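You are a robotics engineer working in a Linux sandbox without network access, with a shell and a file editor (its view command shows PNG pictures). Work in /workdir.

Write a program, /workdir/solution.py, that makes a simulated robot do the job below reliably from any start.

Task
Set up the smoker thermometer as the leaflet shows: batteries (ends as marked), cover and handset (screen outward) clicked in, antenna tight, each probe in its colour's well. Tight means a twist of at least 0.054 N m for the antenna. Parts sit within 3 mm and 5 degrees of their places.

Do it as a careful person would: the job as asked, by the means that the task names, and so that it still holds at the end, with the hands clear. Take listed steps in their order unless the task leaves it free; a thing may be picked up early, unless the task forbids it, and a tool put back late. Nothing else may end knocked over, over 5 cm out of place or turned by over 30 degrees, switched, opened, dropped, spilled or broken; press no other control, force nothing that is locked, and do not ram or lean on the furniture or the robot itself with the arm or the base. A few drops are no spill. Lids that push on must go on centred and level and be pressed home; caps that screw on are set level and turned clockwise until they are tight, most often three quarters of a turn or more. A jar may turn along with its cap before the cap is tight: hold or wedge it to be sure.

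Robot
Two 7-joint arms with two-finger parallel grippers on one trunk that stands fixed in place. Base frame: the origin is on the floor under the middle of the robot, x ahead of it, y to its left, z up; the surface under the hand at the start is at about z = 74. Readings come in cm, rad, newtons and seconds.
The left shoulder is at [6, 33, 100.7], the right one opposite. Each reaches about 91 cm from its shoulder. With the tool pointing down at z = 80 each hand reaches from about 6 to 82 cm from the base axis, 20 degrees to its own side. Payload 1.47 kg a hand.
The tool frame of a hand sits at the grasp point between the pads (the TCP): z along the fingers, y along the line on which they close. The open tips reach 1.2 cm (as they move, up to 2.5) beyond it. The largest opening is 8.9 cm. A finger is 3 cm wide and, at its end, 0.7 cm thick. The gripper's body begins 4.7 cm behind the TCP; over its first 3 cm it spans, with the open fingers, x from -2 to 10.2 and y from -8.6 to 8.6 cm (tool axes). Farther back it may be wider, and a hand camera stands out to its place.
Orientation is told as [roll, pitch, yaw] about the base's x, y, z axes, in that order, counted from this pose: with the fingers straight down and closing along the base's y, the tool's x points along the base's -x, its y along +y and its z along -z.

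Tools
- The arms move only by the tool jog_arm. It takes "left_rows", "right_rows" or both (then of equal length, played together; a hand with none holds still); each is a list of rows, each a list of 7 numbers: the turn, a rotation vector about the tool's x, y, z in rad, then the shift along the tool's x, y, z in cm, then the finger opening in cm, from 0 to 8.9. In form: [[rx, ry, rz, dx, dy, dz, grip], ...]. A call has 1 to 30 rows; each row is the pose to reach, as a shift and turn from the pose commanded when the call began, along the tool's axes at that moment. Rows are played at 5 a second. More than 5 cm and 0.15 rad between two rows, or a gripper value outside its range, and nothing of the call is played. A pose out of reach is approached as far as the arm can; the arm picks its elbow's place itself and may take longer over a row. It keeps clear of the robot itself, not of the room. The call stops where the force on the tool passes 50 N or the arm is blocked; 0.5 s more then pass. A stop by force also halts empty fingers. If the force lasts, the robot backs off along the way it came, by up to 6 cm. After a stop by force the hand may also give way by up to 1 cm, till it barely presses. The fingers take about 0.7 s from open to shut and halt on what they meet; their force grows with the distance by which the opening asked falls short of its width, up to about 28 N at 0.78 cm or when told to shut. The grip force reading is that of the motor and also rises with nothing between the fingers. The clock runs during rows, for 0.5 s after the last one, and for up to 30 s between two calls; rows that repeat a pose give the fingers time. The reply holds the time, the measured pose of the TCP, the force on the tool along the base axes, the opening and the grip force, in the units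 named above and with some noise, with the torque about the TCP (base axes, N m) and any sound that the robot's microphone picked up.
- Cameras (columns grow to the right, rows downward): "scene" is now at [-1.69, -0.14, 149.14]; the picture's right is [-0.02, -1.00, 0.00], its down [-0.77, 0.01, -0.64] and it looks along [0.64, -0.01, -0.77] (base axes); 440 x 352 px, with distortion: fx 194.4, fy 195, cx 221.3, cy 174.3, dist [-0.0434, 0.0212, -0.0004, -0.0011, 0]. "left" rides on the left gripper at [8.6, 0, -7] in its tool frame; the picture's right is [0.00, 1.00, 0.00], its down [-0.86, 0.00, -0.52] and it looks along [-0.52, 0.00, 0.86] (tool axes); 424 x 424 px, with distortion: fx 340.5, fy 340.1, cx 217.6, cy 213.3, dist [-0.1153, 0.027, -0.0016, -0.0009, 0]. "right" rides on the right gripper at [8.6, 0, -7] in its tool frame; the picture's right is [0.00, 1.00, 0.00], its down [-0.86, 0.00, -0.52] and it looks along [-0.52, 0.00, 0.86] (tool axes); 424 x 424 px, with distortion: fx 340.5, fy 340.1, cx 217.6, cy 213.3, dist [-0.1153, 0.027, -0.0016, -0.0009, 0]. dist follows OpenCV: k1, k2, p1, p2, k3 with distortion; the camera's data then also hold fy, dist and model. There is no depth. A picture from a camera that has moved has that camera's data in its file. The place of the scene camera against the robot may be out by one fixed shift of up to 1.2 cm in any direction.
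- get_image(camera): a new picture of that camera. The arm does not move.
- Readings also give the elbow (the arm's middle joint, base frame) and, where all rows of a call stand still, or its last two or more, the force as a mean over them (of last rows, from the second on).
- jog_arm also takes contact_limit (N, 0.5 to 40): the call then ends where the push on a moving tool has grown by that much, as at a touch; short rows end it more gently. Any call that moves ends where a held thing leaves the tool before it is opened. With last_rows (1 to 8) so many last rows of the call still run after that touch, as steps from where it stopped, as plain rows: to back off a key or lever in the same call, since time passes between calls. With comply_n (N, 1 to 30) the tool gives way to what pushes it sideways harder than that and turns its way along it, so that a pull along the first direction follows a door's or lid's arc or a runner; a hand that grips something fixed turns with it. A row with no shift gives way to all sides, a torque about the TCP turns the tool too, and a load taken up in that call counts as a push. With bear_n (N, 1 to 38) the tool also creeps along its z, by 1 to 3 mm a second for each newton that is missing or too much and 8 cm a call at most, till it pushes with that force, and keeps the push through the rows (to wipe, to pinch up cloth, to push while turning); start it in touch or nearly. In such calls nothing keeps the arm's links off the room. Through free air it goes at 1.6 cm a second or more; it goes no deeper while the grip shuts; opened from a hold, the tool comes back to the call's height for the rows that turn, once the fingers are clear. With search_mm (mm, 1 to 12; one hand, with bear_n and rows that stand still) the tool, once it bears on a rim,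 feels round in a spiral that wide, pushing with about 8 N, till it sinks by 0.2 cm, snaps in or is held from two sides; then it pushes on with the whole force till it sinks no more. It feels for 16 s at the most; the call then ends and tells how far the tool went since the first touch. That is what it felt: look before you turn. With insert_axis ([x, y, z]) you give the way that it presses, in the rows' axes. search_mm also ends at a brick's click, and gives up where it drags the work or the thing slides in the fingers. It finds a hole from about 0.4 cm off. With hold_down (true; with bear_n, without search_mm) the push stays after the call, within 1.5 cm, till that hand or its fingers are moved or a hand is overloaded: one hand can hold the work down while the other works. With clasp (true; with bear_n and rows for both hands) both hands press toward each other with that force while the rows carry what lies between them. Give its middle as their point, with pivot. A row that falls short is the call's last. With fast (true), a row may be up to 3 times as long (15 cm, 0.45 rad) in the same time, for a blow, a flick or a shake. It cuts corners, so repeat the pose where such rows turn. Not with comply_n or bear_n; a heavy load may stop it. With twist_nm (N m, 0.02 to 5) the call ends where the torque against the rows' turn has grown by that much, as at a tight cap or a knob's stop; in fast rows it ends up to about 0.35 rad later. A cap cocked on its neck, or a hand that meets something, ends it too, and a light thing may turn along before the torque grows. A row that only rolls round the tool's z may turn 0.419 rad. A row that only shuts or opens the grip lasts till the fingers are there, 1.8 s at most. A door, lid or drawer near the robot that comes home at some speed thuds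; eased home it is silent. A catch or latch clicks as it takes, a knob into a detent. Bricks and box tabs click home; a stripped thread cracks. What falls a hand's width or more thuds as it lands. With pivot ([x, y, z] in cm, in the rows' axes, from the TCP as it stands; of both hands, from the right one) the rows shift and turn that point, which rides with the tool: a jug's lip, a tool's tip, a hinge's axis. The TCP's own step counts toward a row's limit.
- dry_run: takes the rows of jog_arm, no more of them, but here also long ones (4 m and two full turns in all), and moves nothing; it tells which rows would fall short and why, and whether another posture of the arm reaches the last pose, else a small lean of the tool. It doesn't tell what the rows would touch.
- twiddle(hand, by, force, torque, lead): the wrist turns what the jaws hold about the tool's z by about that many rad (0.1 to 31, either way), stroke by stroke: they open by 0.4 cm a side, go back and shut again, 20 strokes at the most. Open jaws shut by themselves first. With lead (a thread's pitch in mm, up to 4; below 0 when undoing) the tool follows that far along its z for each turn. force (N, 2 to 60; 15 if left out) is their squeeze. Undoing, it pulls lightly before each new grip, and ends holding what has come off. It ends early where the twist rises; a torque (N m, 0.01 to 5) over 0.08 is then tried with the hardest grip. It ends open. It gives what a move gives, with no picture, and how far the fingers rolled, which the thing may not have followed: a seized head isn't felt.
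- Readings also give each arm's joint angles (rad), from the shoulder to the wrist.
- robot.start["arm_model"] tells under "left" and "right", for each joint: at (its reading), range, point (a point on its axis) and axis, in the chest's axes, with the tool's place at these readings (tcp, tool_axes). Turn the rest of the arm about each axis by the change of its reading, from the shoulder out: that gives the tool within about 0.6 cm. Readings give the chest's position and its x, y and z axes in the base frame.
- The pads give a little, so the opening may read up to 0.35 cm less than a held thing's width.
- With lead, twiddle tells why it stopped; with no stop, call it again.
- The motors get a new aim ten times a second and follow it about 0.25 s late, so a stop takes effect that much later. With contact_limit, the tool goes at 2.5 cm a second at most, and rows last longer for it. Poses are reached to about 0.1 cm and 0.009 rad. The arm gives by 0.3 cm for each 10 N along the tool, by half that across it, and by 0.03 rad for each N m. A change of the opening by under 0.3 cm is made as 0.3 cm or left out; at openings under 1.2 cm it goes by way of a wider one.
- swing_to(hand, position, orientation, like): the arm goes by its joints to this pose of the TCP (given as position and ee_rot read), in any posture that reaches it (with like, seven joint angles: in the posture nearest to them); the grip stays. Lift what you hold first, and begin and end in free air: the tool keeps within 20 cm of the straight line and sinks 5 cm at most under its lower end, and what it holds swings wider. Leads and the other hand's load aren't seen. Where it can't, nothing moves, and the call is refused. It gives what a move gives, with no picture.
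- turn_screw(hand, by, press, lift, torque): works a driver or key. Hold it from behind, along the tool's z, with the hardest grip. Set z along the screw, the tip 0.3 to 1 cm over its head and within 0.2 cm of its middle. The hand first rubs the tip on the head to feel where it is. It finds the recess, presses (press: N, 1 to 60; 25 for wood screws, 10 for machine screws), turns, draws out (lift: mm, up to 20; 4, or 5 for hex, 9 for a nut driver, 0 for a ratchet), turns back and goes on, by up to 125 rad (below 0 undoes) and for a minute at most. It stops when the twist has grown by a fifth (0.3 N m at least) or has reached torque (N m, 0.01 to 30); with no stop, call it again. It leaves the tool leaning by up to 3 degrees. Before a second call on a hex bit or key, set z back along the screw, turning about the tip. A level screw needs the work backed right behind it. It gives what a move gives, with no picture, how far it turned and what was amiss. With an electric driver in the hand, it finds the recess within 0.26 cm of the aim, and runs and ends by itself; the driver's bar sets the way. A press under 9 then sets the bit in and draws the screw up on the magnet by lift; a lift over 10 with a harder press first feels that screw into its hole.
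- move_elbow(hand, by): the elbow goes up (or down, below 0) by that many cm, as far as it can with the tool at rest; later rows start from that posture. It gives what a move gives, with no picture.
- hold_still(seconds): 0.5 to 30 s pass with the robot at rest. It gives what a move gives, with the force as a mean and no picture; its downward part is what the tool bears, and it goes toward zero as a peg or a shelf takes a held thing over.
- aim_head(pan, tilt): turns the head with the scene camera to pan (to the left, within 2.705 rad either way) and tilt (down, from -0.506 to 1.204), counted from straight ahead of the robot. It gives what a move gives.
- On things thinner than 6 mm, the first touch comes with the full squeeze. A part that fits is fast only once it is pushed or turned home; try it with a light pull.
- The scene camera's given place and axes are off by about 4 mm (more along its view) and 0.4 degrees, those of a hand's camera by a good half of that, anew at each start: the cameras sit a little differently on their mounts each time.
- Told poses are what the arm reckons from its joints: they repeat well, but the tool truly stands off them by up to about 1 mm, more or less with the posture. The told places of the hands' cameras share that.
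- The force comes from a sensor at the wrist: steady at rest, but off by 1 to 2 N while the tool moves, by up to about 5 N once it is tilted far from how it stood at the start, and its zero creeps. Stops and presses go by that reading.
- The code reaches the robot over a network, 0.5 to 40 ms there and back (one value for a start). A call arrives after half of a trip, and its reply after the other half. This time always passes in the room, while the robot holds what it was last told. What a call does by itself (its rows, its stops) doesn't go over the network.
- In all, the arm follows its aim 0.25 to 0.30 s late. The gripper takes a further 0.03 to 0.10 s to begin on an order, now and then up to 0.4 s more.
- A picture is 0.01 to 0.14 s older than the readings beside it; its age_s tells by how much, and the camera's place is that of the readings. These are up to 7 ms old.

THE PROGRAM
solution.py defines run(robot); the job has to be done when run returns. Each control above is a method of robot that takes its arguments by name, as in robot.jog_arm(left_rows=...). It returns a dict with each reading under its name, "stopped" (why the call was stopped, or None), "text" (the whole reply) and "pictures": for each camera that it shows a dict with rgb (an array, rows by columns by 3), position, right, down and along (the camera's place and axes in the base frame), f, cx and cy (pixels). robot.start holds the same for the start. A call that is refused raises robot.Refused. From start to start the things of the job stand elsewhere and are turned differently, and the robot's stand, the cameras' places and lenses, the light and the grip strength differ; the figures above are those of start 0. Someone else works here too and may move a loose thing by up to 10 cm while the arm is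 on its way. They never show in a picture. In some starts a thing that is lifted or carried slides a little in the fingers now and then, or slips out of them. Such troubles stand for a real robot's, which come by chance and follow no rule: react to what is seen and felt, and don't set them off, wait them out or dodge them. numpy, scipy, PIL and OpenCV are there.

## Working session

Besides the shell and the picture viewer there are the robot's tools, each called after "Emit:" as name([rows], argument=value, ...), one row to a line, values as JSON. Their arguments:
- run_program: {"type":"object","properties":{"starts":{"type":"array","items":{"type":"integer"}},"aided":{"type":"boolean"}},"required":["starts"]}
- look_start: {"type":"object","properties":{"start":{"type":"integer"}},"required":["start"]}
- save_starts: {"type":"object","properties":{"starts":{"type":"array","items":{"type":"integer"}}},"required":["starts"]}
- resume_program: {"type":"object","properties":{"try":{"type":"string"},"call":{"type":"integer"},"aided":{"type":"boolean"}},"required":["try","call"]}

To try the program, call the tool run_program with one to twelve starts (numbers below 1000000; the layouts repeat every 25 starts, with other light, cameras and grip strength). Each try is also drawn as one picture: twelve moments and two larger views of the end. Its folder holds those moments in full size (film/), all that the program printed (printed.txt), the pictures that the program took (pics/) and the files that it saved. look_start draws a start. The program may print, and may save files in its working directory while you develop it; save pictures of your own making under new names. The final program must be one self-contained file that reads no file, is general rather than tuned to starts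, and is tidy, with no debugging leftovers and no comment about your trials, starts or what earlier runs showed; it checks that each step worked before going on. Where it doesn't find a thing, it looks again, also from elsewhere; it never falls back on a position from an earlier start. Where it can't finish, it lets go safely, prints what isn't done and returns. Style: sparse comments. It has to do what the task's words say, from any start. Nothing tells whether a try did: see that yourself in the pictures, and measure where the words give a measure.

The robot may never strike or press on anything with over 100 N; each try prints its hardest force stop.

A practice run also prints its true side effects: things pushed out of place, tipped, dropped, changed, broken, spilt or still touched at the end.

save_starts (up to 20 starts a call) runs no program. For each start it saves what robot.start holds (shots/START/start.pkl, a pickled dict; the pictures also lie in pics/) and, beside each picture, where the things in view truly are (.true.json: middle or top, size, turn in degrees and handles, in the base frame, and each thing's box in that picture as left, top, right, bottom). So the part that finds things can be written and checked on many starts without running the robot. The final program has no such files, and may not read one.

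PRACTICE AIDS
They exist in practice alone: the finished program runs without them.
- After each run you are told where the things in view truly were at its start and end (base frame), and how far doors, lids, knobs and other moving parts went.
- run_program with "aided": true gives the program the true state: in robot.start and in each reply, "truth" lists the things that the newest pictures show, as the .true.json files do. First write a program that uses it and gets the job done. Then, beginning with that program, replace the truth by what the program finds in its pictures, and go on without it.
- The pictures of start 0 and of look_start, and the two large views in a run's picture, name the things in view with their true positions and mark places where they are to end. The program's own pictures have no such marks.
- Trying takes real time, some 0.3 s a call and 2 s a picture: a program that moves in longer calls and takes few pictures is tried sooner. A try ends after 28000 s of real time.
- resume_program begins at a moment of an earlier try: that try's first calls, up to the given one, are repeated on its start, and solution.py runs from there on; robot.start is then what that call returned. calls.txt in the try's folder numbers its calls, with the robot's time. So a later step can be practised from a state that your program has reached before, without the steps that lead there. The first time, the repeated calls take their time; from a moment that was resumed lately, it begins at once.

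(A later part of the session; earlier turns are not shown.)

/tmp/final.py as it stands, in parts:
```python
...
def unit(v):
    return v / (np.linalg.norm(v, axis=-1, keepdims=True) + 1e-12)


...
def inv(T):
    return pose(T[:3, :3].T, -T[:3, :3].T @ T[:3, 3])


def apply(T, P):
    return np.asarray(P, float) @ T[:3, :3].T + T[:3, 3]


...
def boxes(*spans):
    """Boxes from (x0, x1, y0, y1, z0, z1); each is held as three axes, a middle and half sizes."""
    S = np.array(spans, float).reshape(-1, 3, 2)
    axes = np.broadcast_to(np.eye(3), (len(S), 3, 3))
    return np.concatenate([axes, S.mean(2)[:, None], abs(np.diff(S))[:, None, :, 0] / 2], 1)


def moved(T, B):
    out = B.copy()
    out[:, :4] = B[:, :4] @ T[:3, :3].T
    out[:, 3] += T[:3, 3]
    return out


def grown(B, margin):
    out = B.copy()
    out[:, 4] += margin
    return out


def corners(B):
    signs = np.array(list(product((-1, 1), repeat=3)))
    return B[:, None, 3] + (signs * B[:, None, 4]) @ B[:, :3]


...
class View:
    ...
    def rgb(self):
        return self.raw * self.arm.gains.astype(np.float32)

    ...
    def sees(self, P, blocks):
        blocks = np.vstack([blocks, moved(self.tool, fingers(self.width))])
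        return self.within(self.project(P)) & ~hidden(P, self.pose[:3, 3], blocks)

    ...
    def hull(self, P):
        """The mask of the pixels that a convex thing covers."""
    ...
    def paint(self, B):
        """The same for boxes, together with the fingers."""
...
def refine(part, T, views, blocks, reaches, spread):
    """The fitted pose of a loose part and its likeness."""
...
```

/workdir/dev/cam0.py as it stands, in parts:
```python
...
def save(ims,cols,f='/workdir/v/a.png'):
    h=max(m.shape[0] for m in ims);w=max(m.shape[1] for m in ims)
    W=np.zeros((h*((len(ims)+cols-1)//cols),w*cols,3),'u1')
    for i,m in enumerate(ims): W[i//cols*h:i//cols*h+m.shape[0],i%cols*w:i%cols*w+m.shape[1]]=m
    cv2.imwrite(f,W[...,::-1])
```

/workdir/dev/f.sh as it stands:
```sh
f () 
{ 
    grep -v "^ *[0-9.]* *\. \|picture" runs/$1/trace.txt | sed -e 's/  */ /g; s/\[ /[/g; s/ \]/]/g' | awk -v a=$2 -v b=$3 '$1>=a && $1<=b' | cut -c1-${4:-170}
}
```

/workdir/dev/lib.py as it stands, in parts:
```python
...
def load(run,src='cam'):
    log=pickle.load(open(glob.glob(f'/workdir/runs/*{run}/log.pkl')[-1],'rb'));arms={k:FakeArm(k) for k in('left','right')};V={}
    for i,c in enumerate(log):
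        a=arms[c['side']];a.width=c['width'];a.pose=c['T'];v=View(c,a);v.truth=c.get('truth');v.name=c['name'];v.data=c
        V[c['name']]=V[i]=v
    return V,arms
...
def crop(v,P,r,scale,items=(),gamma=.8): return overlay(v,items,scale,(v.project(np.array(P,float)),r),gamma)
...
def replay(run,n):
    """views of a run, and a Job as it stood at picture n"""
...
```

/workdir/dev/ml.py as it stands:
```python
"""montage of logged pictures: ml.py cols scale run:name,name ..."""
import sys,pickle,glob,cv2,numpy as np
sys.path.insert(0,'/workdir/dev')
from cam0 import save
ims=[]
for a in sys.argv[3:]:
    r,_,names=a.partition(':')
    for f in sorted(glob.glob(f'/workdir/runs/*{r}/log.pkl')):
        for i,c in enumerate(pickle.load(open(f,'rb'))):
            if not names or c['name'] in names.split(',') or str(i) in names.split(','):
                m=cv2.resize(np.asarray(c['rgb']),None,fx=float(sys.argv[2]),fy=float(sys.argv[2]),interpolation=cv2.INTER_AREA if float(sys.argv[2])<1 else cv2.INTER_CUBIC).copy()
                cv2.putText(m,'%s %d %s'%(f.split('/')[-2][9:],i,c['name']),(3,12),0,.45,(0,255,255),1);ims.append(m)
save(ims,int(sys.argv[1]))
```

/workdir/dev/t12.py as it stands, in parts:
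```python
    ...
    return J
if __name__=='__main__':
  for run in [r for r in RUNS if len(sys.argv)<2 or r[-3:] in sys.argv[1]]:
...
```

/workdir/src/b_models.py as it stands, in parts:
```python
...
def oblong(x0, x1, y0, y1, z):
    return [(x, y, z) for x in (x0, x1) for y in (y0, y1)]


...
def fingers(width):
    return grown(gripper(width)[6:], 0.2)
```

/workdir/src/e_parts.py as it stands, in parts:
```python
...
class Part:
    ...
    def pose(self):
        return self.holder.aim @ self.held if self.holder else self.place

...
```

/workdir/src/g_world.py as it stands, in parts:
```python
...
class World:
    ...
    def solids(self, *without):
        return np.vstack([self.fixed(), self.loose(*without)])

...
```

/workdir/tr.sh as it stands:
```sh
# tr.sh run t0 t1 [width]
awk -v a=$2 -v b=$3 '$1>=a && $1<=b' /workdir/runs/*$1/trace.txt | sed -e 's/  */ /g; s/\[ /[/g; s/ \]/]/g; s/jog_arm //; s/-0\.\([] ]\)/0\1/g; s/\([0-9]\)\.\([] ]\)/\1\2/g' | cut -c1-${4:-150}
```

```bash
cd /workdir && . dev/f.sh; t=$(grep "INJECT drop cover" runs/046_start260/trace.txt | awk '{print $1}'); sh tr.sh 046_start260 $t 800 200 | grep -E "picture|confirm|plan_pick|inspect|!take|. jog_arm . 1 .*w[0-9]" | head -60; tail -12 runs/046_start260/trace.txt | cut -c1-200
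```

```text
 345.2 picture 36 left
 345.2 >inspect_dock cover
 352.1 picture 37 left
 355.1 picture 38 left
 355.1 <inspect_dock True T([55.55 12.74 76.78] x[0.99 -0.03 -0.1] z[-0.1 0.19 -0.98])
 355.1 <plan_pick Choice(11.0 right T([55.71 12.43 78.42] x[0.99 -0.03 -0.1] z[-0.1 0.19 -0.98]) open 8.4) 
 365.2 picture 39 right
 365.2 >confirm cover view39
 365.2 <confirm None T([55.55 12.92 76.97] x[1 -0.04 -0.07] z[-0.07 0.02 -1])
 365.2 <plan_pick Choice(11.1 right T([55.67 12.89 78.65] x[1 -0.04 -0.07] z[-0.07 0.02 -1]) open 8.4) 
 378.2 picture 40 right
 381.9 picture 41 left
 390.9 !take Trouble('the fingers missed the cover')
 410.8 picture 42 right
 410.8 >inspect cover [55.56 12.93 77.17] [T([55.56 12.93 77.17] x[-1 0.03 0.07] z[-0.07 0.02 -1])]
 412.3 picture 43 right
 414.1 picture 44 right
 414.1 <inspect True T([55.57 12.95 77.06] x[-1 0.04 0.09] z[-0.09 0.01 -1])
 414.1 <plan_pick Choice(10.3 left T([54.13 12.99 78.88] x[1 -0.04 -0.09] z[-0.09 0.01 -1]) open 8.4) 
 421.4 picture 45 left
 421.4 >confirm cover view45
 421.4 <confirm None T([55.75 12.84 76.92] x[-1 0.05 0.08] z[-0.08 -0.02 -1])
 421.4 <plan_pick Choice(10.3 left T([54.29 12.94 78.72] x[1 -0.05 -0.08] z[-0.08 -0.02 -1]) open 8.4) 
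 435.2 picture 46 left
 440.1 picture 47 right
 449.0 !take Trouble('the fingers missed the cover')
 467.7 picture 48 left
 467.7 >inspect cover [55.86 12.8 76.95] [T([55.86 12.8 76.95] x[-1 0.05 0.08] z[-0.08 -0.01 -1])]
 469.4 picture 49 left
 472.2 picture 50 left
 472.2 <inspect True T([55.86 12.8 76.72] x[-1 0.05 0] z[0 0 -1])
 472.2 <plan_pick Choice(9.9 left T([55.86 12.81 78.41] x[1 -0.05 0] z[0 0 -1]) open 8.4) 
 477.1 picture 51 left
 477.1 >confirm cover view51
 477.1 <confirm None T([56.22 12.73 76.84] x[-1 0.05 0.01] z[-0.02 -0.03 -1])
 477.1 <plan_pick Choice(9.5 left T([56.24 12.78 78.52] x[1 -0.05 -0.01] z[-0.02 -0.03 -1]) open 8.4) 
 489.9 picture 52 left
 492.5 picture 53 right
 501.4 !take Trouble('the fingers missed the cover')
 520.9 picture 54 left
 520.9 >inspect cover [56.26 12.74 76.95] [T([56.26 12.74 76.95] x[1 -0.05 -0.01] z[-0.01 -0.03 -1])]
 522.7 picture 55 left
 525.6 picture 56 left
 525.6 <inspect True T([56.21 12.79 76.65] x[1 -0.05 0.03] z[0.03 -0.02 -1])
 525.6 <plan_pick Choice(10.0 left T([56.16 12.82 78.33] x[1 -0.05 0.03] z[0.03 -0.02 -1]) open 8.4) 
 529.2 picture 57 left
 529.2 >confirm cover view57
 529.2 <confirm None T([56.21 12.76 76.6] x[1 -0.05 0] z[0 0 -1])
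 529.2 <plan_pick Choice(9.6 left T([56.21 12.76 78.28] x[1 -0.05 0] z[0 0 -1]) open 8.4) 
 542.3 picture 58 left
 544.9 picture 59 right
 553.7 !take Trouble('the fingers missed the cover')
 575.2 picture 60 left
 575.2 >inspect cover [56.28 12.75 76.79] [T([56.28 12.75 76.79] x[-1 0.05 0] z[0 0 -1])]
 576.6 picture 61 left
 578.5 picture 62 left
 578.5 <inspect True T([56.22 12.82 76.72] x[-1 0.05 0] z[0 0 -1])
 578.5 <plan_pick Choice(10.2 right T([56.22 12.82 78.41] x[1 -0.05 0] z[0 0 -1]) open 8.4) 
 587.1 picture 63 right
 587.1 >confirm cover view63
 731.4 >finish 
 731.4  >lay_down right
 731.4   <plan_rest Choice(inf None None open None) 
 731.4  !lay_down Trouble('found no free way for the arm')
 734.2  . jog_arm r 8 2.5 p[40.95 -1.74 92.58] w6.00 F[ 0.7 -0.4  0.2]  
 738.6  . jog_arm r 30 3.5 p[41.   -1.7  84.83] w6.00 F[ 0.6 -0.3  0.6] stopped in row 19 (right hand): the force on the tool changed by as much as was asked; the commanded pose now lies on the row's 
 739.5  . jog_arm r 22 3.5 p[40.99 -1.69 84.81] w6.00 F[0.1 0.4 1.9] stopped in row 2 (right hand): the force on the tool changed by as much as was asked; the commanded pose now lies on the row's line
 739.5  >let_go right 1.20
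 740.4   . jog_arm r 1  p[41.01 -1.78 84.81] w7.20 F[0.4 0.2 0.6]  
 741.8   . jog_arm r 4  p[41.01 -6.26 84.83] w7.20 F[0.7 0.2 0.6]  
 744.4  . swing_to l   p[ 29.98  40.95 108.76] w3.80 F[ 0.6 -0.8 -0.9]  
 747.0  . swing_to r   p[ 30.03 -40.95 108.72] w7.20 F[ 0.8  0.  -0.3]  
```

```bash
cd /workdir && sh tr.sh 046_start250 434 480 200 | head -50; echo; sh tr.sh 046_start260 365 412 200;  rm -f v/a.png; python dev/ml.py 4 0.9 046_start260:39,40,41,42,46,47,52,53
```

```text
 434.2 . r 1 p[39.79 0.45 77.34] w1.27 F[-0.1 -0.1 -0.3] 
 435.9 . r 6 14 p[39.76 0.44 80.4] w1.27 F[0 -0.1 -0.6] 
 435.9 >insert right
 435.9 >line_up right
 435.9 !line_up Trouble('found no free way for the arm')
 435.9 !insert Trouble('found no free way for the arm')
 435.9 !bring Trouble('found no free way for the arm')
 435.9 !install Trouble('found no free way for the arm')
 435.9 >recover antenna
 435.9 >lay_down right
 435.9 <plan_rest Choice(2.6 right T([39.2 0.74 77.21] x[0 0.84 -0.54] z[0 -0.54 -0.84]) open 2.5) 
 438.2 . r 3 p[39.18 0.79 81.18] w1.27 F[0.1 -0.1 -0.8] 
 440.3 . r 8 2.5 p[39.22 0.7 79.79] w1.27 F[0 0.1 -0.4] 
 441.7 . r 4 3.5 p[39.22 0.71 77.99] w1.27 F[0 -0.1 -0.4] 
 443.3 . r 7 2.5 p[39.22 0.73 77.41] w1.27 F[-0.1 0 0] stopped in row 5 (right hand): the force on the tool changed by as much as was asked; the commanded pose now lies on the row's line, as far along
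 444.2 . r 4 2.5 p[39.22 0.73 77.4] w1.27 F[-0.2 -0.1 0.1] stopped in row 2 (right hand): the force on the tool changed by as much as was asked; the commanded pose now lies on the row's line, as far a
 444.2 >let_go right 1.20
 445.2 . r 1 p[39.22 0.73 77.4] w2.43 F[0 -0.1 -0.3] 
 446.5 . r 4 p[39.14 3.16 81.19] w2.43 F[-0.2 0 -0.5] 
 448.3 . swing_to r p[56.13 -3.2 98.55] w2.43 F[-0.3 0.3 -0.4] 
 449.6 . r 1 p[56.12 -3.17 98.66] w8.87 F[-0.4 0.2 -0.3] 
 449.6 picture 56 right
 449.6 <refit_dock None T([59.19 -0.55 75.2] x[1 0 0] z[0 0 1])
 449.6 >install antenna
 449.6 >find antenna
 449.6 >inspect antenna [39.21 -0.56 75.01] [T([39.22 -4.46 75.22] x[0 -0.05 -1] z[0 1 -0.05])]
 451.6 . swing_to r p[36.26 -5.12 91.65] w8.87 F[-0.1 0.2 -0.2] 
 451.6 picture 57 right
 453.9 . swing_to r p[42.97 6.46 90.65] w8.87 F[-0.2 0 -0.4] 
 453.9 picture 58 right
 453.9 <inspect True T([39.22 -4.48 74.95] x[0 -0.05 -1] z[0 1 -0.05])
 453.9 <find None T([39.22 -4.48 74.95] x[0 -0.05 -1] z[0 1 -0.05])
 453.9 >bring antenna
 453.9 >pick antenna
 453.9 <plan_pick Choice(7.4 right T([39.19 0.69 77.18] x[0 0.84 -0.54] z[0 -0.54 -0.84]) open 2.9) 
 453.9 >hover right T([39.19 0.69 77.18] x[0 0.84 -0.54] z[0 -0.54 -0.84]) 3.00
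 462.0 . r 1 p[42.95 6.45 90.66] w3.04 F[-0.2 0 -0.3] 
 463.1 . swing_to r p[39.12 4 82.15] w3.04 F[0.1 0.1 -0.5] 
 463.1 picture 59 right
 463.1 >confirm antenna view59
 463.1 <confirm None T([39.23 -4.49 74.9] x[0 0 -1] z[0 1 0])
 463.1 <plan_pick Choice(7.2 right T([39.21 0.55 77.39] x[0 0.87 -0.5] z[0 -0.5 -0.87]) open 2.9) 
 464.2 . r 1 p[39.16 3.99 82.17] w3.04 F[0 -0.2 -0.2] 
 464.2 >close_in right T([39.21 0.55 77.39] x[0 0.87 -0.5] z[0 -0.5 -0.87])
 465.6 . r 4 p[39.25 2.32 80.47] w3.04 F[-0.1 0 -0.2] 
 467.4 . r 6 3.5 p[39.17 1.08 78.38] w3.04 F[-0.1 0.2 -0.2] 
 469.1 . r 6 3 p[39.15 0.56 77.43] w3.04 F[-0.1 -0.2 -0.3] 
 469.1 <close_in True 
 469.1 >take right antenna grasp T([39.21 0.55 77.39] x[0 0.87 -0.5] z[0 -0.5 -0.87])
 470.2 . r 1 p[39.15 0.57 77.43] w1.27 F[0 0 -0.3] 

 365.2 . swing_to r p[56.22 11.33 84.3] w8.40 F[0.2 -0.1 0.1] 
 365.2 picture 39 right
 365.2 >confirm cover view39
 365.2 <confirm None T([55.55 12.92 76.97] x[1 -0.04 -0.07] z[-0.07 0.02 -1])
 365.2 <plan_pick Choice(11.1 right T([55.67 12.89 78.65] x[1 -0.04 -0.07] z[-0.07 0.02 -1]) open 8.4) 
 365.2 >close_in right T([55.67 12.89 78.65] x[1 -0.04 -0.07] z[-0.07 0.02 -1])
 367.1 . r 4 p[55.91 12.88 82.07] w8.40 F[0.5 0.2 -0.2] 
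 368.9 . r 6 3.5 p[55.82 12.78 79.95] w8.40 F[0.2 -0.2 0.2] 
 370.9 . r 7 3 p[55.56 12.93 78.58] w8.40 F[0.4 0 -0.2] 
 370.9 <close_in True 
 370.9 >take right cover grasp T([55.67 12.89 78.65] x[1 -0.04 -0.07] z[-0.07 0.02 -1])
 372.6 . r 1 p[55.6 12.8 78.6] w6.00 F[0.8 -2.4 0.4] 
 374.3 . r 6 14 p[55.63 12.95 81.59] w6.00 F[0.4 -0.1 -0.7] 
 374.3 >insert right
 374.3 >line_up right
 374.3 <insert False 
 374.3 >hand_over right
 374.3 <plan_handover [grasp,T([41 -1.61 94.11] x[0 0 -1] z[0 1 0])] 
 375.6 . swing_to r p[55.6 12.95 86.65] w6.00 F[0.8 0.3 -0.2] 
 378.2 . swing_to r p[41.01 -1.59 94.11] w6.00 F[-0.1 0 0.3] 
 378.2 picture 40 right
 379.4 . l 1 p[29.97 40.92 108.69] w3.76 F[0.5 -0.4 -0.4] 
 381.9 . swing_to l p[40.98 9.86 93.94] w3.76 F[0.4 -0.3 0] 
 381.9 picture 41 left
 381.9 >close_in left T([40.86 2.98 93.97] x[0.02 -0.02 -1] z[0.04 -1 0.02])
 383.6 . l 5 p[40.74 6.49 93.91] w3.76 F[0.4 -0.4 0.1] 
 385.4 . l 6 3.5 p[40.77 4.09 93.92] w3.76 F[0.5 -0.4 0] 
 387.1 . l 6 3 p[40.87 3 94] w3.76 F[0.4 -0.4 0] 
 387.1 <close_in True 
 387.1 >take left cover grasp T([40.86 2.98 93.97] x[0.02 -0.02 -1] z[0.04 -1 0.02])
 388.3 . l 1 p[40.87 3.01 94] w0.00 F[0.5 -0.5 -0.2] 
 389.5 . l 1 p[40.87 3.01 94] w3.80 F[0.5 -0.5 -0.2] 
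 390.9 . l 4 p[40.7 7.51 93.94] w3.80 F[0.3 -0.7 0.2] 
 390.9 !take Trouble('the fingers missed the cover')
 390.9 !hand_over Trouble('the fingers missed the cover')
 390.9 !bring Trouble('the fingers missed the cover')
 390.9 !install Trouble('the fingers missed the cover')
 390.9 >recover cover
 390.9 >lay_down right
 390.9 <plan_rest Choice(inf None None open None) 
 393.6 . swing_to l p[29.96 40.9 108.72] w3.80 F[0.8 -0.1 -0.3] 
 393.6 REFUSED swing_to [55.7 12.93 87.65] like [0.74 0.92 0 0.92 0.01 1.36 -2.35] from [0.26 0.19 -0.05 2.51 1.77 1.49 0.44]: it found no way there; nothing moved
 396.3 . swing_to r p[42.28 6.07 88.25] w6.00 F[-0.1 -0.3 0.1] 
 399.1 . swing_to r p[55.75 12.93 87.65] w6.00 F[0.5 0 -0.3] 
 400.0 . swing_to r p[55.72 12.97 82.69] w6.00 F[0.2 -0.2 -0.9] 
 402.2 . r 8 2.5 p[55.7 12.94 81.25] w6.00 F[0.8 0.3 -0.3] 
 403.6 . r 4 3.5 p[55.7 12.94 79.4] w6.00 F[0.6 0.3 -0.5] 
 405.2 . r 7 2.5 p[55.72 12.95 78.85] w6.00 F[0.4 -0.3 0.6] stopped in row 6 (right hand): the force on the tool changed by as much as was asked; the commanded pose now lies on the row's line, as far 
 406.3 . r 4 2.5 p[55.71 12.95 78.85] w6.00 F[0.3 -0.3 0.3] stopped in row 3 (right hand): the force on the tool changed by as much as was asked; the commanded pose now lies on the row's line, as far 
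 406.3 >let_go right 1.20
 407.3 . r 1 p[55.71 12.95 78.84] w7.16 F[0.2 -0.3 0.1] 
 408.6 . r 4 p[55.89 13.05 83.32] w7.16 F[0.7 0 -0.3] 
 409.9 . swing_to r p[59.53 -3.57 99.3] w7.16 F[0.6 0.2 0.4] 
 410.8 . r 1 p[59.52 -3.57 99.32] w8.88 F[0.8 0.4 0] 
 410.8 picture 42 right
 410.8 <refit_dock None T([59.24 -5.41 75.2] x[1 0 0] z[0 0 1])
 410.8 >install cover
 410.8 >find cover
 410.8 >inspect cover [55.56 12.93 77.17] [T([55.56 12.93 77.17] x[-1 0.03 0.07] z[-0.07 0.02 -1])]
```

View /workdir/v/a.png

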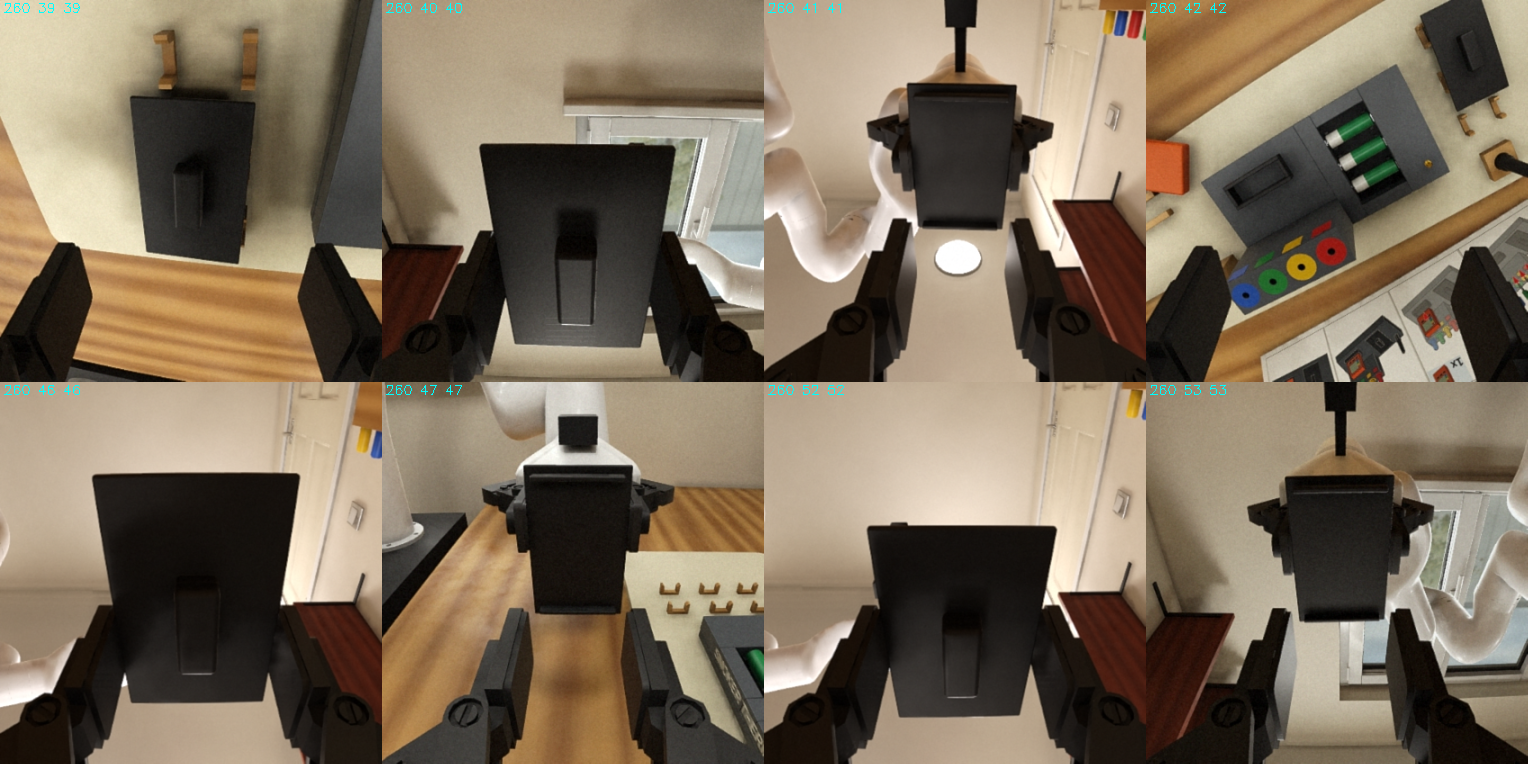

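```bash
cd /workdir && . dev/f.sh; t=$(grep ">install antenna" runs/046_start251/trace.txt | head -1| awk '{print $1}'); sh tr.sh 046_start251 $t 900 190 | grep -E "INJ|picture|<confirm|!confirm|plan_pick|<inspect|!take|let_go|screw|try_spot|insert|jog.* l 1 .*w[01]\.| [lr] 1 p.*w[01]\." | head -70
```

```text
 517.8 picture 60 right
 523.8 picture 61 right
 523.8 <plan_pick Choice(1.5 left T([67.67 12.01 82.05] x[1 0 0] z[0 0 -1]) open 3.5) 
 531.8 picture 62 left
 531.8 <confirm None T([67.72 12.08 75.2] x[1 0 0] z[0 0 1])
 531.8 <plan_pick Choice(0.5 left T([67.72 12.08 82.09] x[1 0 0] z[0 0 -1]) open 3.5) 
 537.9 . l 1 p[67.73 12.1 82.1] w1.31 F[0.6 0.3 0.1] 
 539.6 >insert left
 541.3 INJECT drop antenna u 0.74
 544.4 . l 1 p[64.46 6.23 87.24] w1.22 F[0.8 -0.1 0.1] 
 546.2 picture 63 left
 547.1 . l 1 p[63.25 4.33 87.97] w1.25 F[1.9 0.6 0.3] 
 549.4 <try_spot None 2.43
 551.1 . l 1 p[63.05 4.39 87.83] w1.25 F[1.7 0.6 -0.3] 
 553.4 <try_spot None 2.39
 555.1 . l 1 p[63.21 4.4 87.77] w1.22 F[0.6 0.1 -0.4] 
 576.6 <try_spot None 0.83
 578.4 . l 1 p[63.44 4.48 87.49] w1.22 F[0.7 -0.2 -0.1] 
 600.0 <try_spot None 0.62
 603.3 <insert True 
 603.3 >let_go left 1.00
 605.6 >screw antenna
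 607.7 picture 64 left
 607.7 !confirm Trouble('the antenna is not where it was')
 607.7 !screw Trouble('the antenna is not where it was')
 611.0 picture 65 left
 613.2 picture 66 left
 613.2 <inspect False None
 620.1 picture 67 right
 627.1 picture 68 right
 627.1 <inspect_dock True T([64.59 2.9 79.18] x[-0.1 0 -0.99] z[-0.99 -0.02 0.1])
 627.1 <plan_pick Choice(7.5 right T([58.88 3.14 81.88] x[-0.58 -0.16 -0.8] z[0.81 -0.07 -0.58]) open 2.9) 
 644.7 picture 69 right
 644.7 !confirm Trouble('the antenna is not where it was')
 651.2 picture 70 right
 656.3 picture 71 right
 656.3 <inspect False None
 658.8 picture 72 right
 665.7 picture 73 right
 665.7 <inspect_dock True T([64.55 2.86 79.28] x[-0.09 0 -1] z[-1 -0.02 0.09])
 665.7 <plan_pick Choice(7.5 right T([58.4 3.1 81.95] x[-0.57 -0.16 -0.8] z[0.82 -0.07 -0.57]) open 2.9) 
 683.1 picture 74 right
 683.1 !confirm Trouble('the antenna is not where it was')
 688.6 picture 75 right
 693.6 picture 76 right
 693.6 <inspect False None
 696.3 picture 77 right
 703.1 picture 78 right
 703.1 <inspect_dock True T([64.59 3.22 78.94] x[-0.14 -0.01 -0.99] z[-0.99 -0.07 0.14])
 703.1 <plan_pick Choice(7.4 right T([59.55 2.87 82.16] x[-0.92 -0.07 -0.38] z[0.38 0.03 -0.93]) open 2.9) 
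 719.9 picture 79 right
 719.9 <confirm None T([64.6 2.69 79.04] x[-0.12 0 -0.99] z[-0.99 0.01 0.12])
 719.9 <plan_pick Choice(7.1 right T([59.49 2.72 82.16] x[-0.92 0.01 -0.39] z[0.39 0 -0.92]) open 2.9) 
 727.2 . r 1 p[59.5 2.76 82.17] w0.00 F[-0.7 1.4 0.7] 
 729.7 !take Trouble('the fingers missed the antenna')
 732.9 picture 80 right
 734.9 picture 81 right
 734.9 <inspect False None
 734.9 <inspect False None
 738.1 picture 82 right
 745.0 picture 83 right
 745.0 <inspect_dock True T([64.52 3.12 79.34] x[-0.06 0 -1] z[-1 -0.05 0.06])
 745.0 <plan_pick Choice(7.7 right T([59.23 2.87 82.14] x[-0.89 -0.04 -0.45] z[0.45 0.02 -0.89]) open 2.9) 
 763.6 picture 84 right
 763.6 !confirm Trouble('the antenna is not where it was')
 766.9 picture 85 right
 772.5 picture 86 left
 772.5 <inspect False None
 779.2 picture 87 right
 786.1 picture 88 right
```

```bash
cd /workdir/dev && cat > t33.py <<'E'
from lib import *
ims=[]
for n in (63,64,65,66,67,68,69,79):
    V,J=replay('046_start251',n)
    part=J.parts[4];view=V[n];blocks=J.solids(part)
    if n in(67,68): part.place=V[69].data['parts'][4][1]
    T=part.place if part.place is not None and n>63 else None
    print(n,[ (t['centre'],t.get('yaw')) for t in view.truth if t['name']=='antenna'])
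    ims.append(crop(view,[61,3,79],125,1.55,[] if T is None else [(part.body,T,blocks)],.6))
save(ims,4)
E
rm -f ../v/a.png; python t33.py
```

```text
63 [([63.8, 4.4, 82.7], -88.0)]
64 [([60.9, 2.8, 78.8], 80.0)]
65 [([60.9, 2.8, 78.8], 80.0)]
66 [([60.9, 2.8, 78.8], 80.0)]
67 [([60.9, 2.8, 78.8], 80.0)]
68 [([60.9, 2.8, 78.8], 80.0)]
69 [([60.9, 2.8, 78.8], 80.0)]
79 [([60.9, 2.8, 78.8], 80.0)]
```

View /workdir/v/a.png

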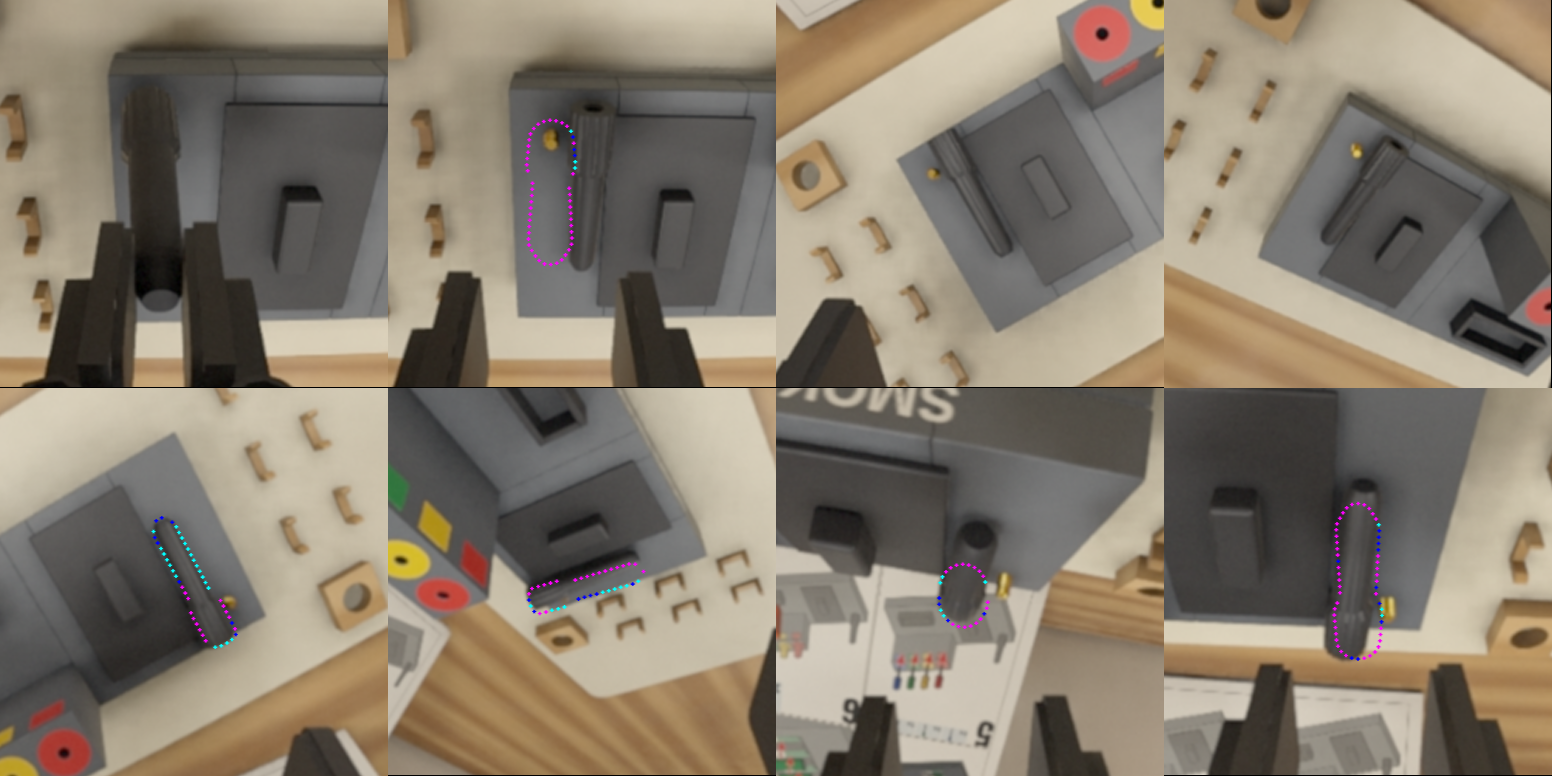

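```bash
cd /workdir/dev && cat > t34.py <<'E'
from lib import *
def relief(part,T,view,blocks):
    eye=apply(inv(T),view.pose[:3,3])
    if eye[2]<0: T=T@part.flips[1]
    free=~view.paint(blocks)
    log=np.log(cv2.GaussianBlur(view.rgb.mean(2),(0,0),0.8)+6)
    slope=np.hypot(*np.gradient(log))
    tab=view.hull(apply(T,corners(grown(part.shape[1:2],0.2))[0]))
    plate=view.hull(apply(T,oblong(-3.4,3.4,-2.3,2.3,0.1)))&free
    a,b=plate&tab,plate&~tab
    if a.sum()<60 or b.sum()<60: return None
    return np.percentile(slope[a],80),np.percentile(slope[b],80),a.sum(),unit(eye)[2],np.linalg.norm(eye)
if __name__=='__main__':
  rows=[]
  for f in sorted(glob.glob('/workdir/runs/04[236]_*/log.pkl')+glob.glob('/workdir/runs/038_*/log.pkl')):
    run=f.split('/')[-2];V,J=replay(run,25);part=J.parts[3]
    for n,v in enumerate(V):
        c=v.data
        if not c['parts']: continue
        name,place,held,side=c['parts'][3]
        if side:
            if side==c['side']: T=c['T']@held
            else: continue
        elif place is None: continue
        else: T=place
        if not side and abs(T[2,3]-78.1)<.02: continue
        if np.linalg.norm(T[:3,3]-v.pose[:3,3])>36 or not v.sees(apply(T,oblong(-3,3,-2,2,1.5)),boxes()).all(): continue
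        F,score=refine(part,T,[v],boxes(),(4,2),(.2,.2,.02,.01,.01,.02))
        if score<.6: continue
        r=relief(part,F,v,boxes())
        if r: rows.append((run,n,bool(side),*r))
  pickle.dump(rows,open('relief.pkl','wb'))
  R=np.array([r[3:] for r in rows]);ratio=R[:,0]/R[:,1]
  print(len(R),np.percentile(ratio,[0,1,3,10,30,50,90]))
  for k in np.argsort(ratio)[:40]: print(rows[k][:3],R[k].round(3),ratio[k].round(2))
E
python t34.py
```

```text
152 [1.428 1.489 1.663 2.004 2.9   4.064 9.428]
('042_start231', 37, False) [   0.089    0.062 2995.       0.94    18.478] 1.43
('046_start252', 49, False) [   0.087    0.059 3096.       0.822   17.925] 1.48
('043_start241', 35, False) [   0.091    0.061 3004.       0.887   18.372] 1.5
('043_start227', 37, False) [   0.067    0.042 3048.       0.81    18.042] 1.58
('043_start227', 33, False) [   0.067    0.042 3055.       0.817   18.002] 1.62
('046_start252', 56, False) [   0.085    0.05  3055.       0.818   17.952] 1.7
('046_start256', 68, False) [   0.087    0.051 3312.       0.939   17.659] 1.7
('038_start220', 44, False) [   0.119    0.07  2689.       0.734   18.344] 1.71
('038_start220', 50, False) [   0.108    0.061 2709.       0.73    18.364] 1.78
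('038_start224', 39, False) [   0.087    0.047 3237.       0.883   17.738] 1.85
('043_start245', 34, False) [   0.102    0.055 2715.       0.738   18.448] 1.85
('046_start256', 28, False) [   0.085    0.045 1386.       0.861   29.898] 1.89
('043_start241', 28, False) [   0.094    0.05  2039.       0.908   26.963] 1.89
('038_start224', 45, False) [   0.086    0.044 3202.       0.886   17.801] 1.95
('043_start249', 30, False) [   0.062    0.032 3082.       0.879   18.019] 1.96
('043_start244', 40, False) [   0.063    0.031 3004.       0.883   18.373] 2.0
('046_start258', 46, True) [   0.068    0.033 8640.      -0.802   10.877] 2.03
('046_start250', 39, False) [   0.075    0.037 3076.       0.885   18.154] 2.04
('042_start235', 33, False) [   0.07     0.034 3044.       0.887   18.246] 2.04
('038_start218', 49, False) [   0.064    0.031 3235.       0.872   17.675] 2.1
('038_start216', 36, False) [   0.06     0.028 3283.       0.887   17.715] 2.14
('042_start229', 32, False) [   0.064    0.029 3037.       0.881   18.381] 2.19
('038_start219', 80, False) [   0.062    0.028 3221.       0.886   17.665] 2.19
('046_start256', 75, False) [   0.108    0.049 3238.       0.811   17.552] 2.21
('038_start219', 86, False) [   0.063    0.028 3323.       0.886   17.646] 2.24
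('046_start260', 63, False) [   0.098    0.043 3414.      -0.853   17.078] 2.29
('038_start218', 43, False) [   0.07     0.029 3230.       0.875   17.735] 2.4
('046_start260', 46, True) [   0.053    0.021 8206.      -0.797   11.167] 2.45
('046_start257', 51, False) [   0.175    0.07  1119.       0.722   32.057] 2.48
('046_start253', 41, False) [   0.073    0.029 3076.       0.882   18.217] 2.49
('038_start216', 39, False) [   0.062    0.025 4367.      -0.93    15.548] 2.53
('042_start228', 34, False) [   0.077    0.03  2965.       0.879   18.404] 2.55
('046_start260', 75, False) [   0.099    0.039 3468.      -0.854   17.039] 2.55
('042_start233', 32, False) [   0.088    0.034 3042.       0.891   18.36 ] 2.56
('046_start251', 58, False) [   0.058    0.022 2998.       0.829   18.285] 2.58
('046_start258', 45, False) [   0.072    0.028 4001.      -0.92    16.095] 2.58
('046_start257', 48, False) [   0.162    0.062 3095.       0.888   18.274] 2.6
('046_start253', 48, False) [   0.076    0.029 3044.       0.876   18.211] 2.62
('046_start254', 53, False) [   0.061    0.023 3122.       0.886   17.966] 2.62
('046_start259', 40, False) [   0.083    0.031 3090.       0.873   17.994] 2.64
```

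```bash
cd /workdir/dev && cat > t35.py <<'E'
from lib import *
def relief(part,T,view,blocks):
    eye=apply(inv(T),view.pose[:3,3])
    if eye[2]<0: T=T@part.flips[1]
    free=~view.paint(blocks)
    log=np.log(cv2.GaussianBlur(view.rgb.mean(2),(0,0),0.1*view.focal[0]/np.linalg.norm(eye))+6)
    slope=np.hypot(*np.gradient(log))
    tab=view.hull(apply(T,corners(grown(part.shape[1:2],0.2))[0]))
    plate=view.hull(apply(T,oblong(-3.3,3.3,-2.2,2.2,0.1)))&free
    a,b=plate&tab,plate&~tab
    if a.sum()<60 or b.sum()<60: return None
    return np.percentile(slope[a],88),np.percentile(slope[b],75),a.sum(),unit(eye)[2],np.linalg.norm(eye)
rows=pickle.load(open('relief.pkl','rb'));out=[];cur=None
for run,n,side,*_ in rows:
    if run!=cur: V,J=replay(run,25);part=J.parts[3];cur=run
    v=V[n];c=v.data;name,place,held,s=c['parts'][3];T=c['T']@held if side else place
    F,score=refine(part,T,[v],boxes(),(4,2),(.2,.2,.02,.01,.01,.02))
    r=relief(part,F,v,boxes())
    if r: out.append((run,n,side,*r))
R=np.array([r[3:] for r in out]);ratio=R[:,0]/R[:,1]
print(len(R),np.percentile(ratio,[0,1,3,10,30,50,90]))
for k in np.argsort(ratio)[:12]: print(out[k][:3],R[k].round(3),ratio[k].round(2))
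print('seen by the other hand')
for f in sorted(glob.glob('/workdir/runs/04[236]_*/log.pkl')+glob.glob('/workdir/runs/03[2-8]_*/log.pkl')):
    run=f.split('/')[-2];log=pickle.load(open(f,'rb'))
    if len(log)<30 or 'parts' not in log[0]: continue
    ns=[n for n,c in enumerate(log) if c['parts'] and c['parts'][3][3] and c['parts'][3][3]!=c['side']]
    if not ns: continue
    V,J=replay(run,25);part=J.parts[3]
    for n in ns:
        k=max(i for i in range(n) if log[i]['side']!=log[n]['side']);T=log[k]['T']@log[n]['parts'][3][2]
        F,score=refine(part,T,[V[n]],boxes(),(12,8,4,2),(.3,.3,.3,.05,.05,.05))
        r=relief(part,F,V[n],moved(log[k]['T'],fingers(log[k]['width'])))
        if r: print(run,n,round(score,2),np.array(r).round(3),round(r[0]/r[1],2))
E
python t35.py
```

```text
152 [ 1.845  2.253  2.545  3.112  4.144  5.635 12.32 ]
('042_start231', 37, False) [   0.062    0.034 2995.       0.94    18.478] 1.84
('046_start252', 49, False) [   0.066    0.03  3096.       0.822   17.925] 2.2
('043_start241', 35, False) [   0.079    0.034 3004.       0.887   18.372] 2.3
('046_start256', 68, False) [   0.068    0.029 3312.       0.939   17.659] 2.34
('046_start252', 56, False) [   0.068    0.027 3055.       0.818   17.952] 2.51
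('043_start227', 37, False) [   0.071    0.028 3030.       0.81    18.042] 2.57
('043_start227', 33, False) [   0.067    0.025 3038.       0.817   18.002] 2.68
('038_start224', 39, False) [   0.075    0.027 3237.       0.883   17.738] 2.73
('038_start219', 80, False) [   0.06     0.021 3221.       0.886   17.665] 2.85
('042_start229', 32, False) [   0.073    0.024 3037.       0.881   18.381] 3.0
('038_start219', 86, False) [   0.061    0.02  3323.       0.886   17.646] 3.0
('043_start241', 28, False) [   0.097    0.032 2039.       0.908   26.963] 3.01
seen by the other hand
046_start258 47 0.68 [   0.011    0.009 2703.       0.895   19.235] 1.22
046_start258 53 0.66 [   0.008    0.008 2683.       0.895   19.412] 1.05
046_start258 59 0.61 [   0.008    0.007 2700.       0.889   19.384] 1.03
046_start258 65 0.61 [   0.007    0.007 2684.       0.88    19.462] 1.02
046_start258 71 0.6 [   0.008    0.007 2722.       0.889   19.296] 1.05
046_start260 41 0.63 [   0.007    0.007 2759.       0.889   19.109] 1.08
046_start260 47 0.77 [   0.02     0.015 2850.       0.91    19.024] 1.29
046_start260 53 0.62 [   0.013    0.012 2769.       0.896   19.119] 1.12
046_start260 59 0.67 [   0.012    0.01  2790.       0.899   19.215] 1.12
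046_start260 65 0.74 [   0.008    0.006 2806.       0.917   19.165] 1.3
046_start260 71 0.68 [   0.012    0.01  2796.       0.901   19.159] 1.11
046_start260 77 0.64 [   0.007    0.007 2814.       0.893   19.04 ] 1.06
```

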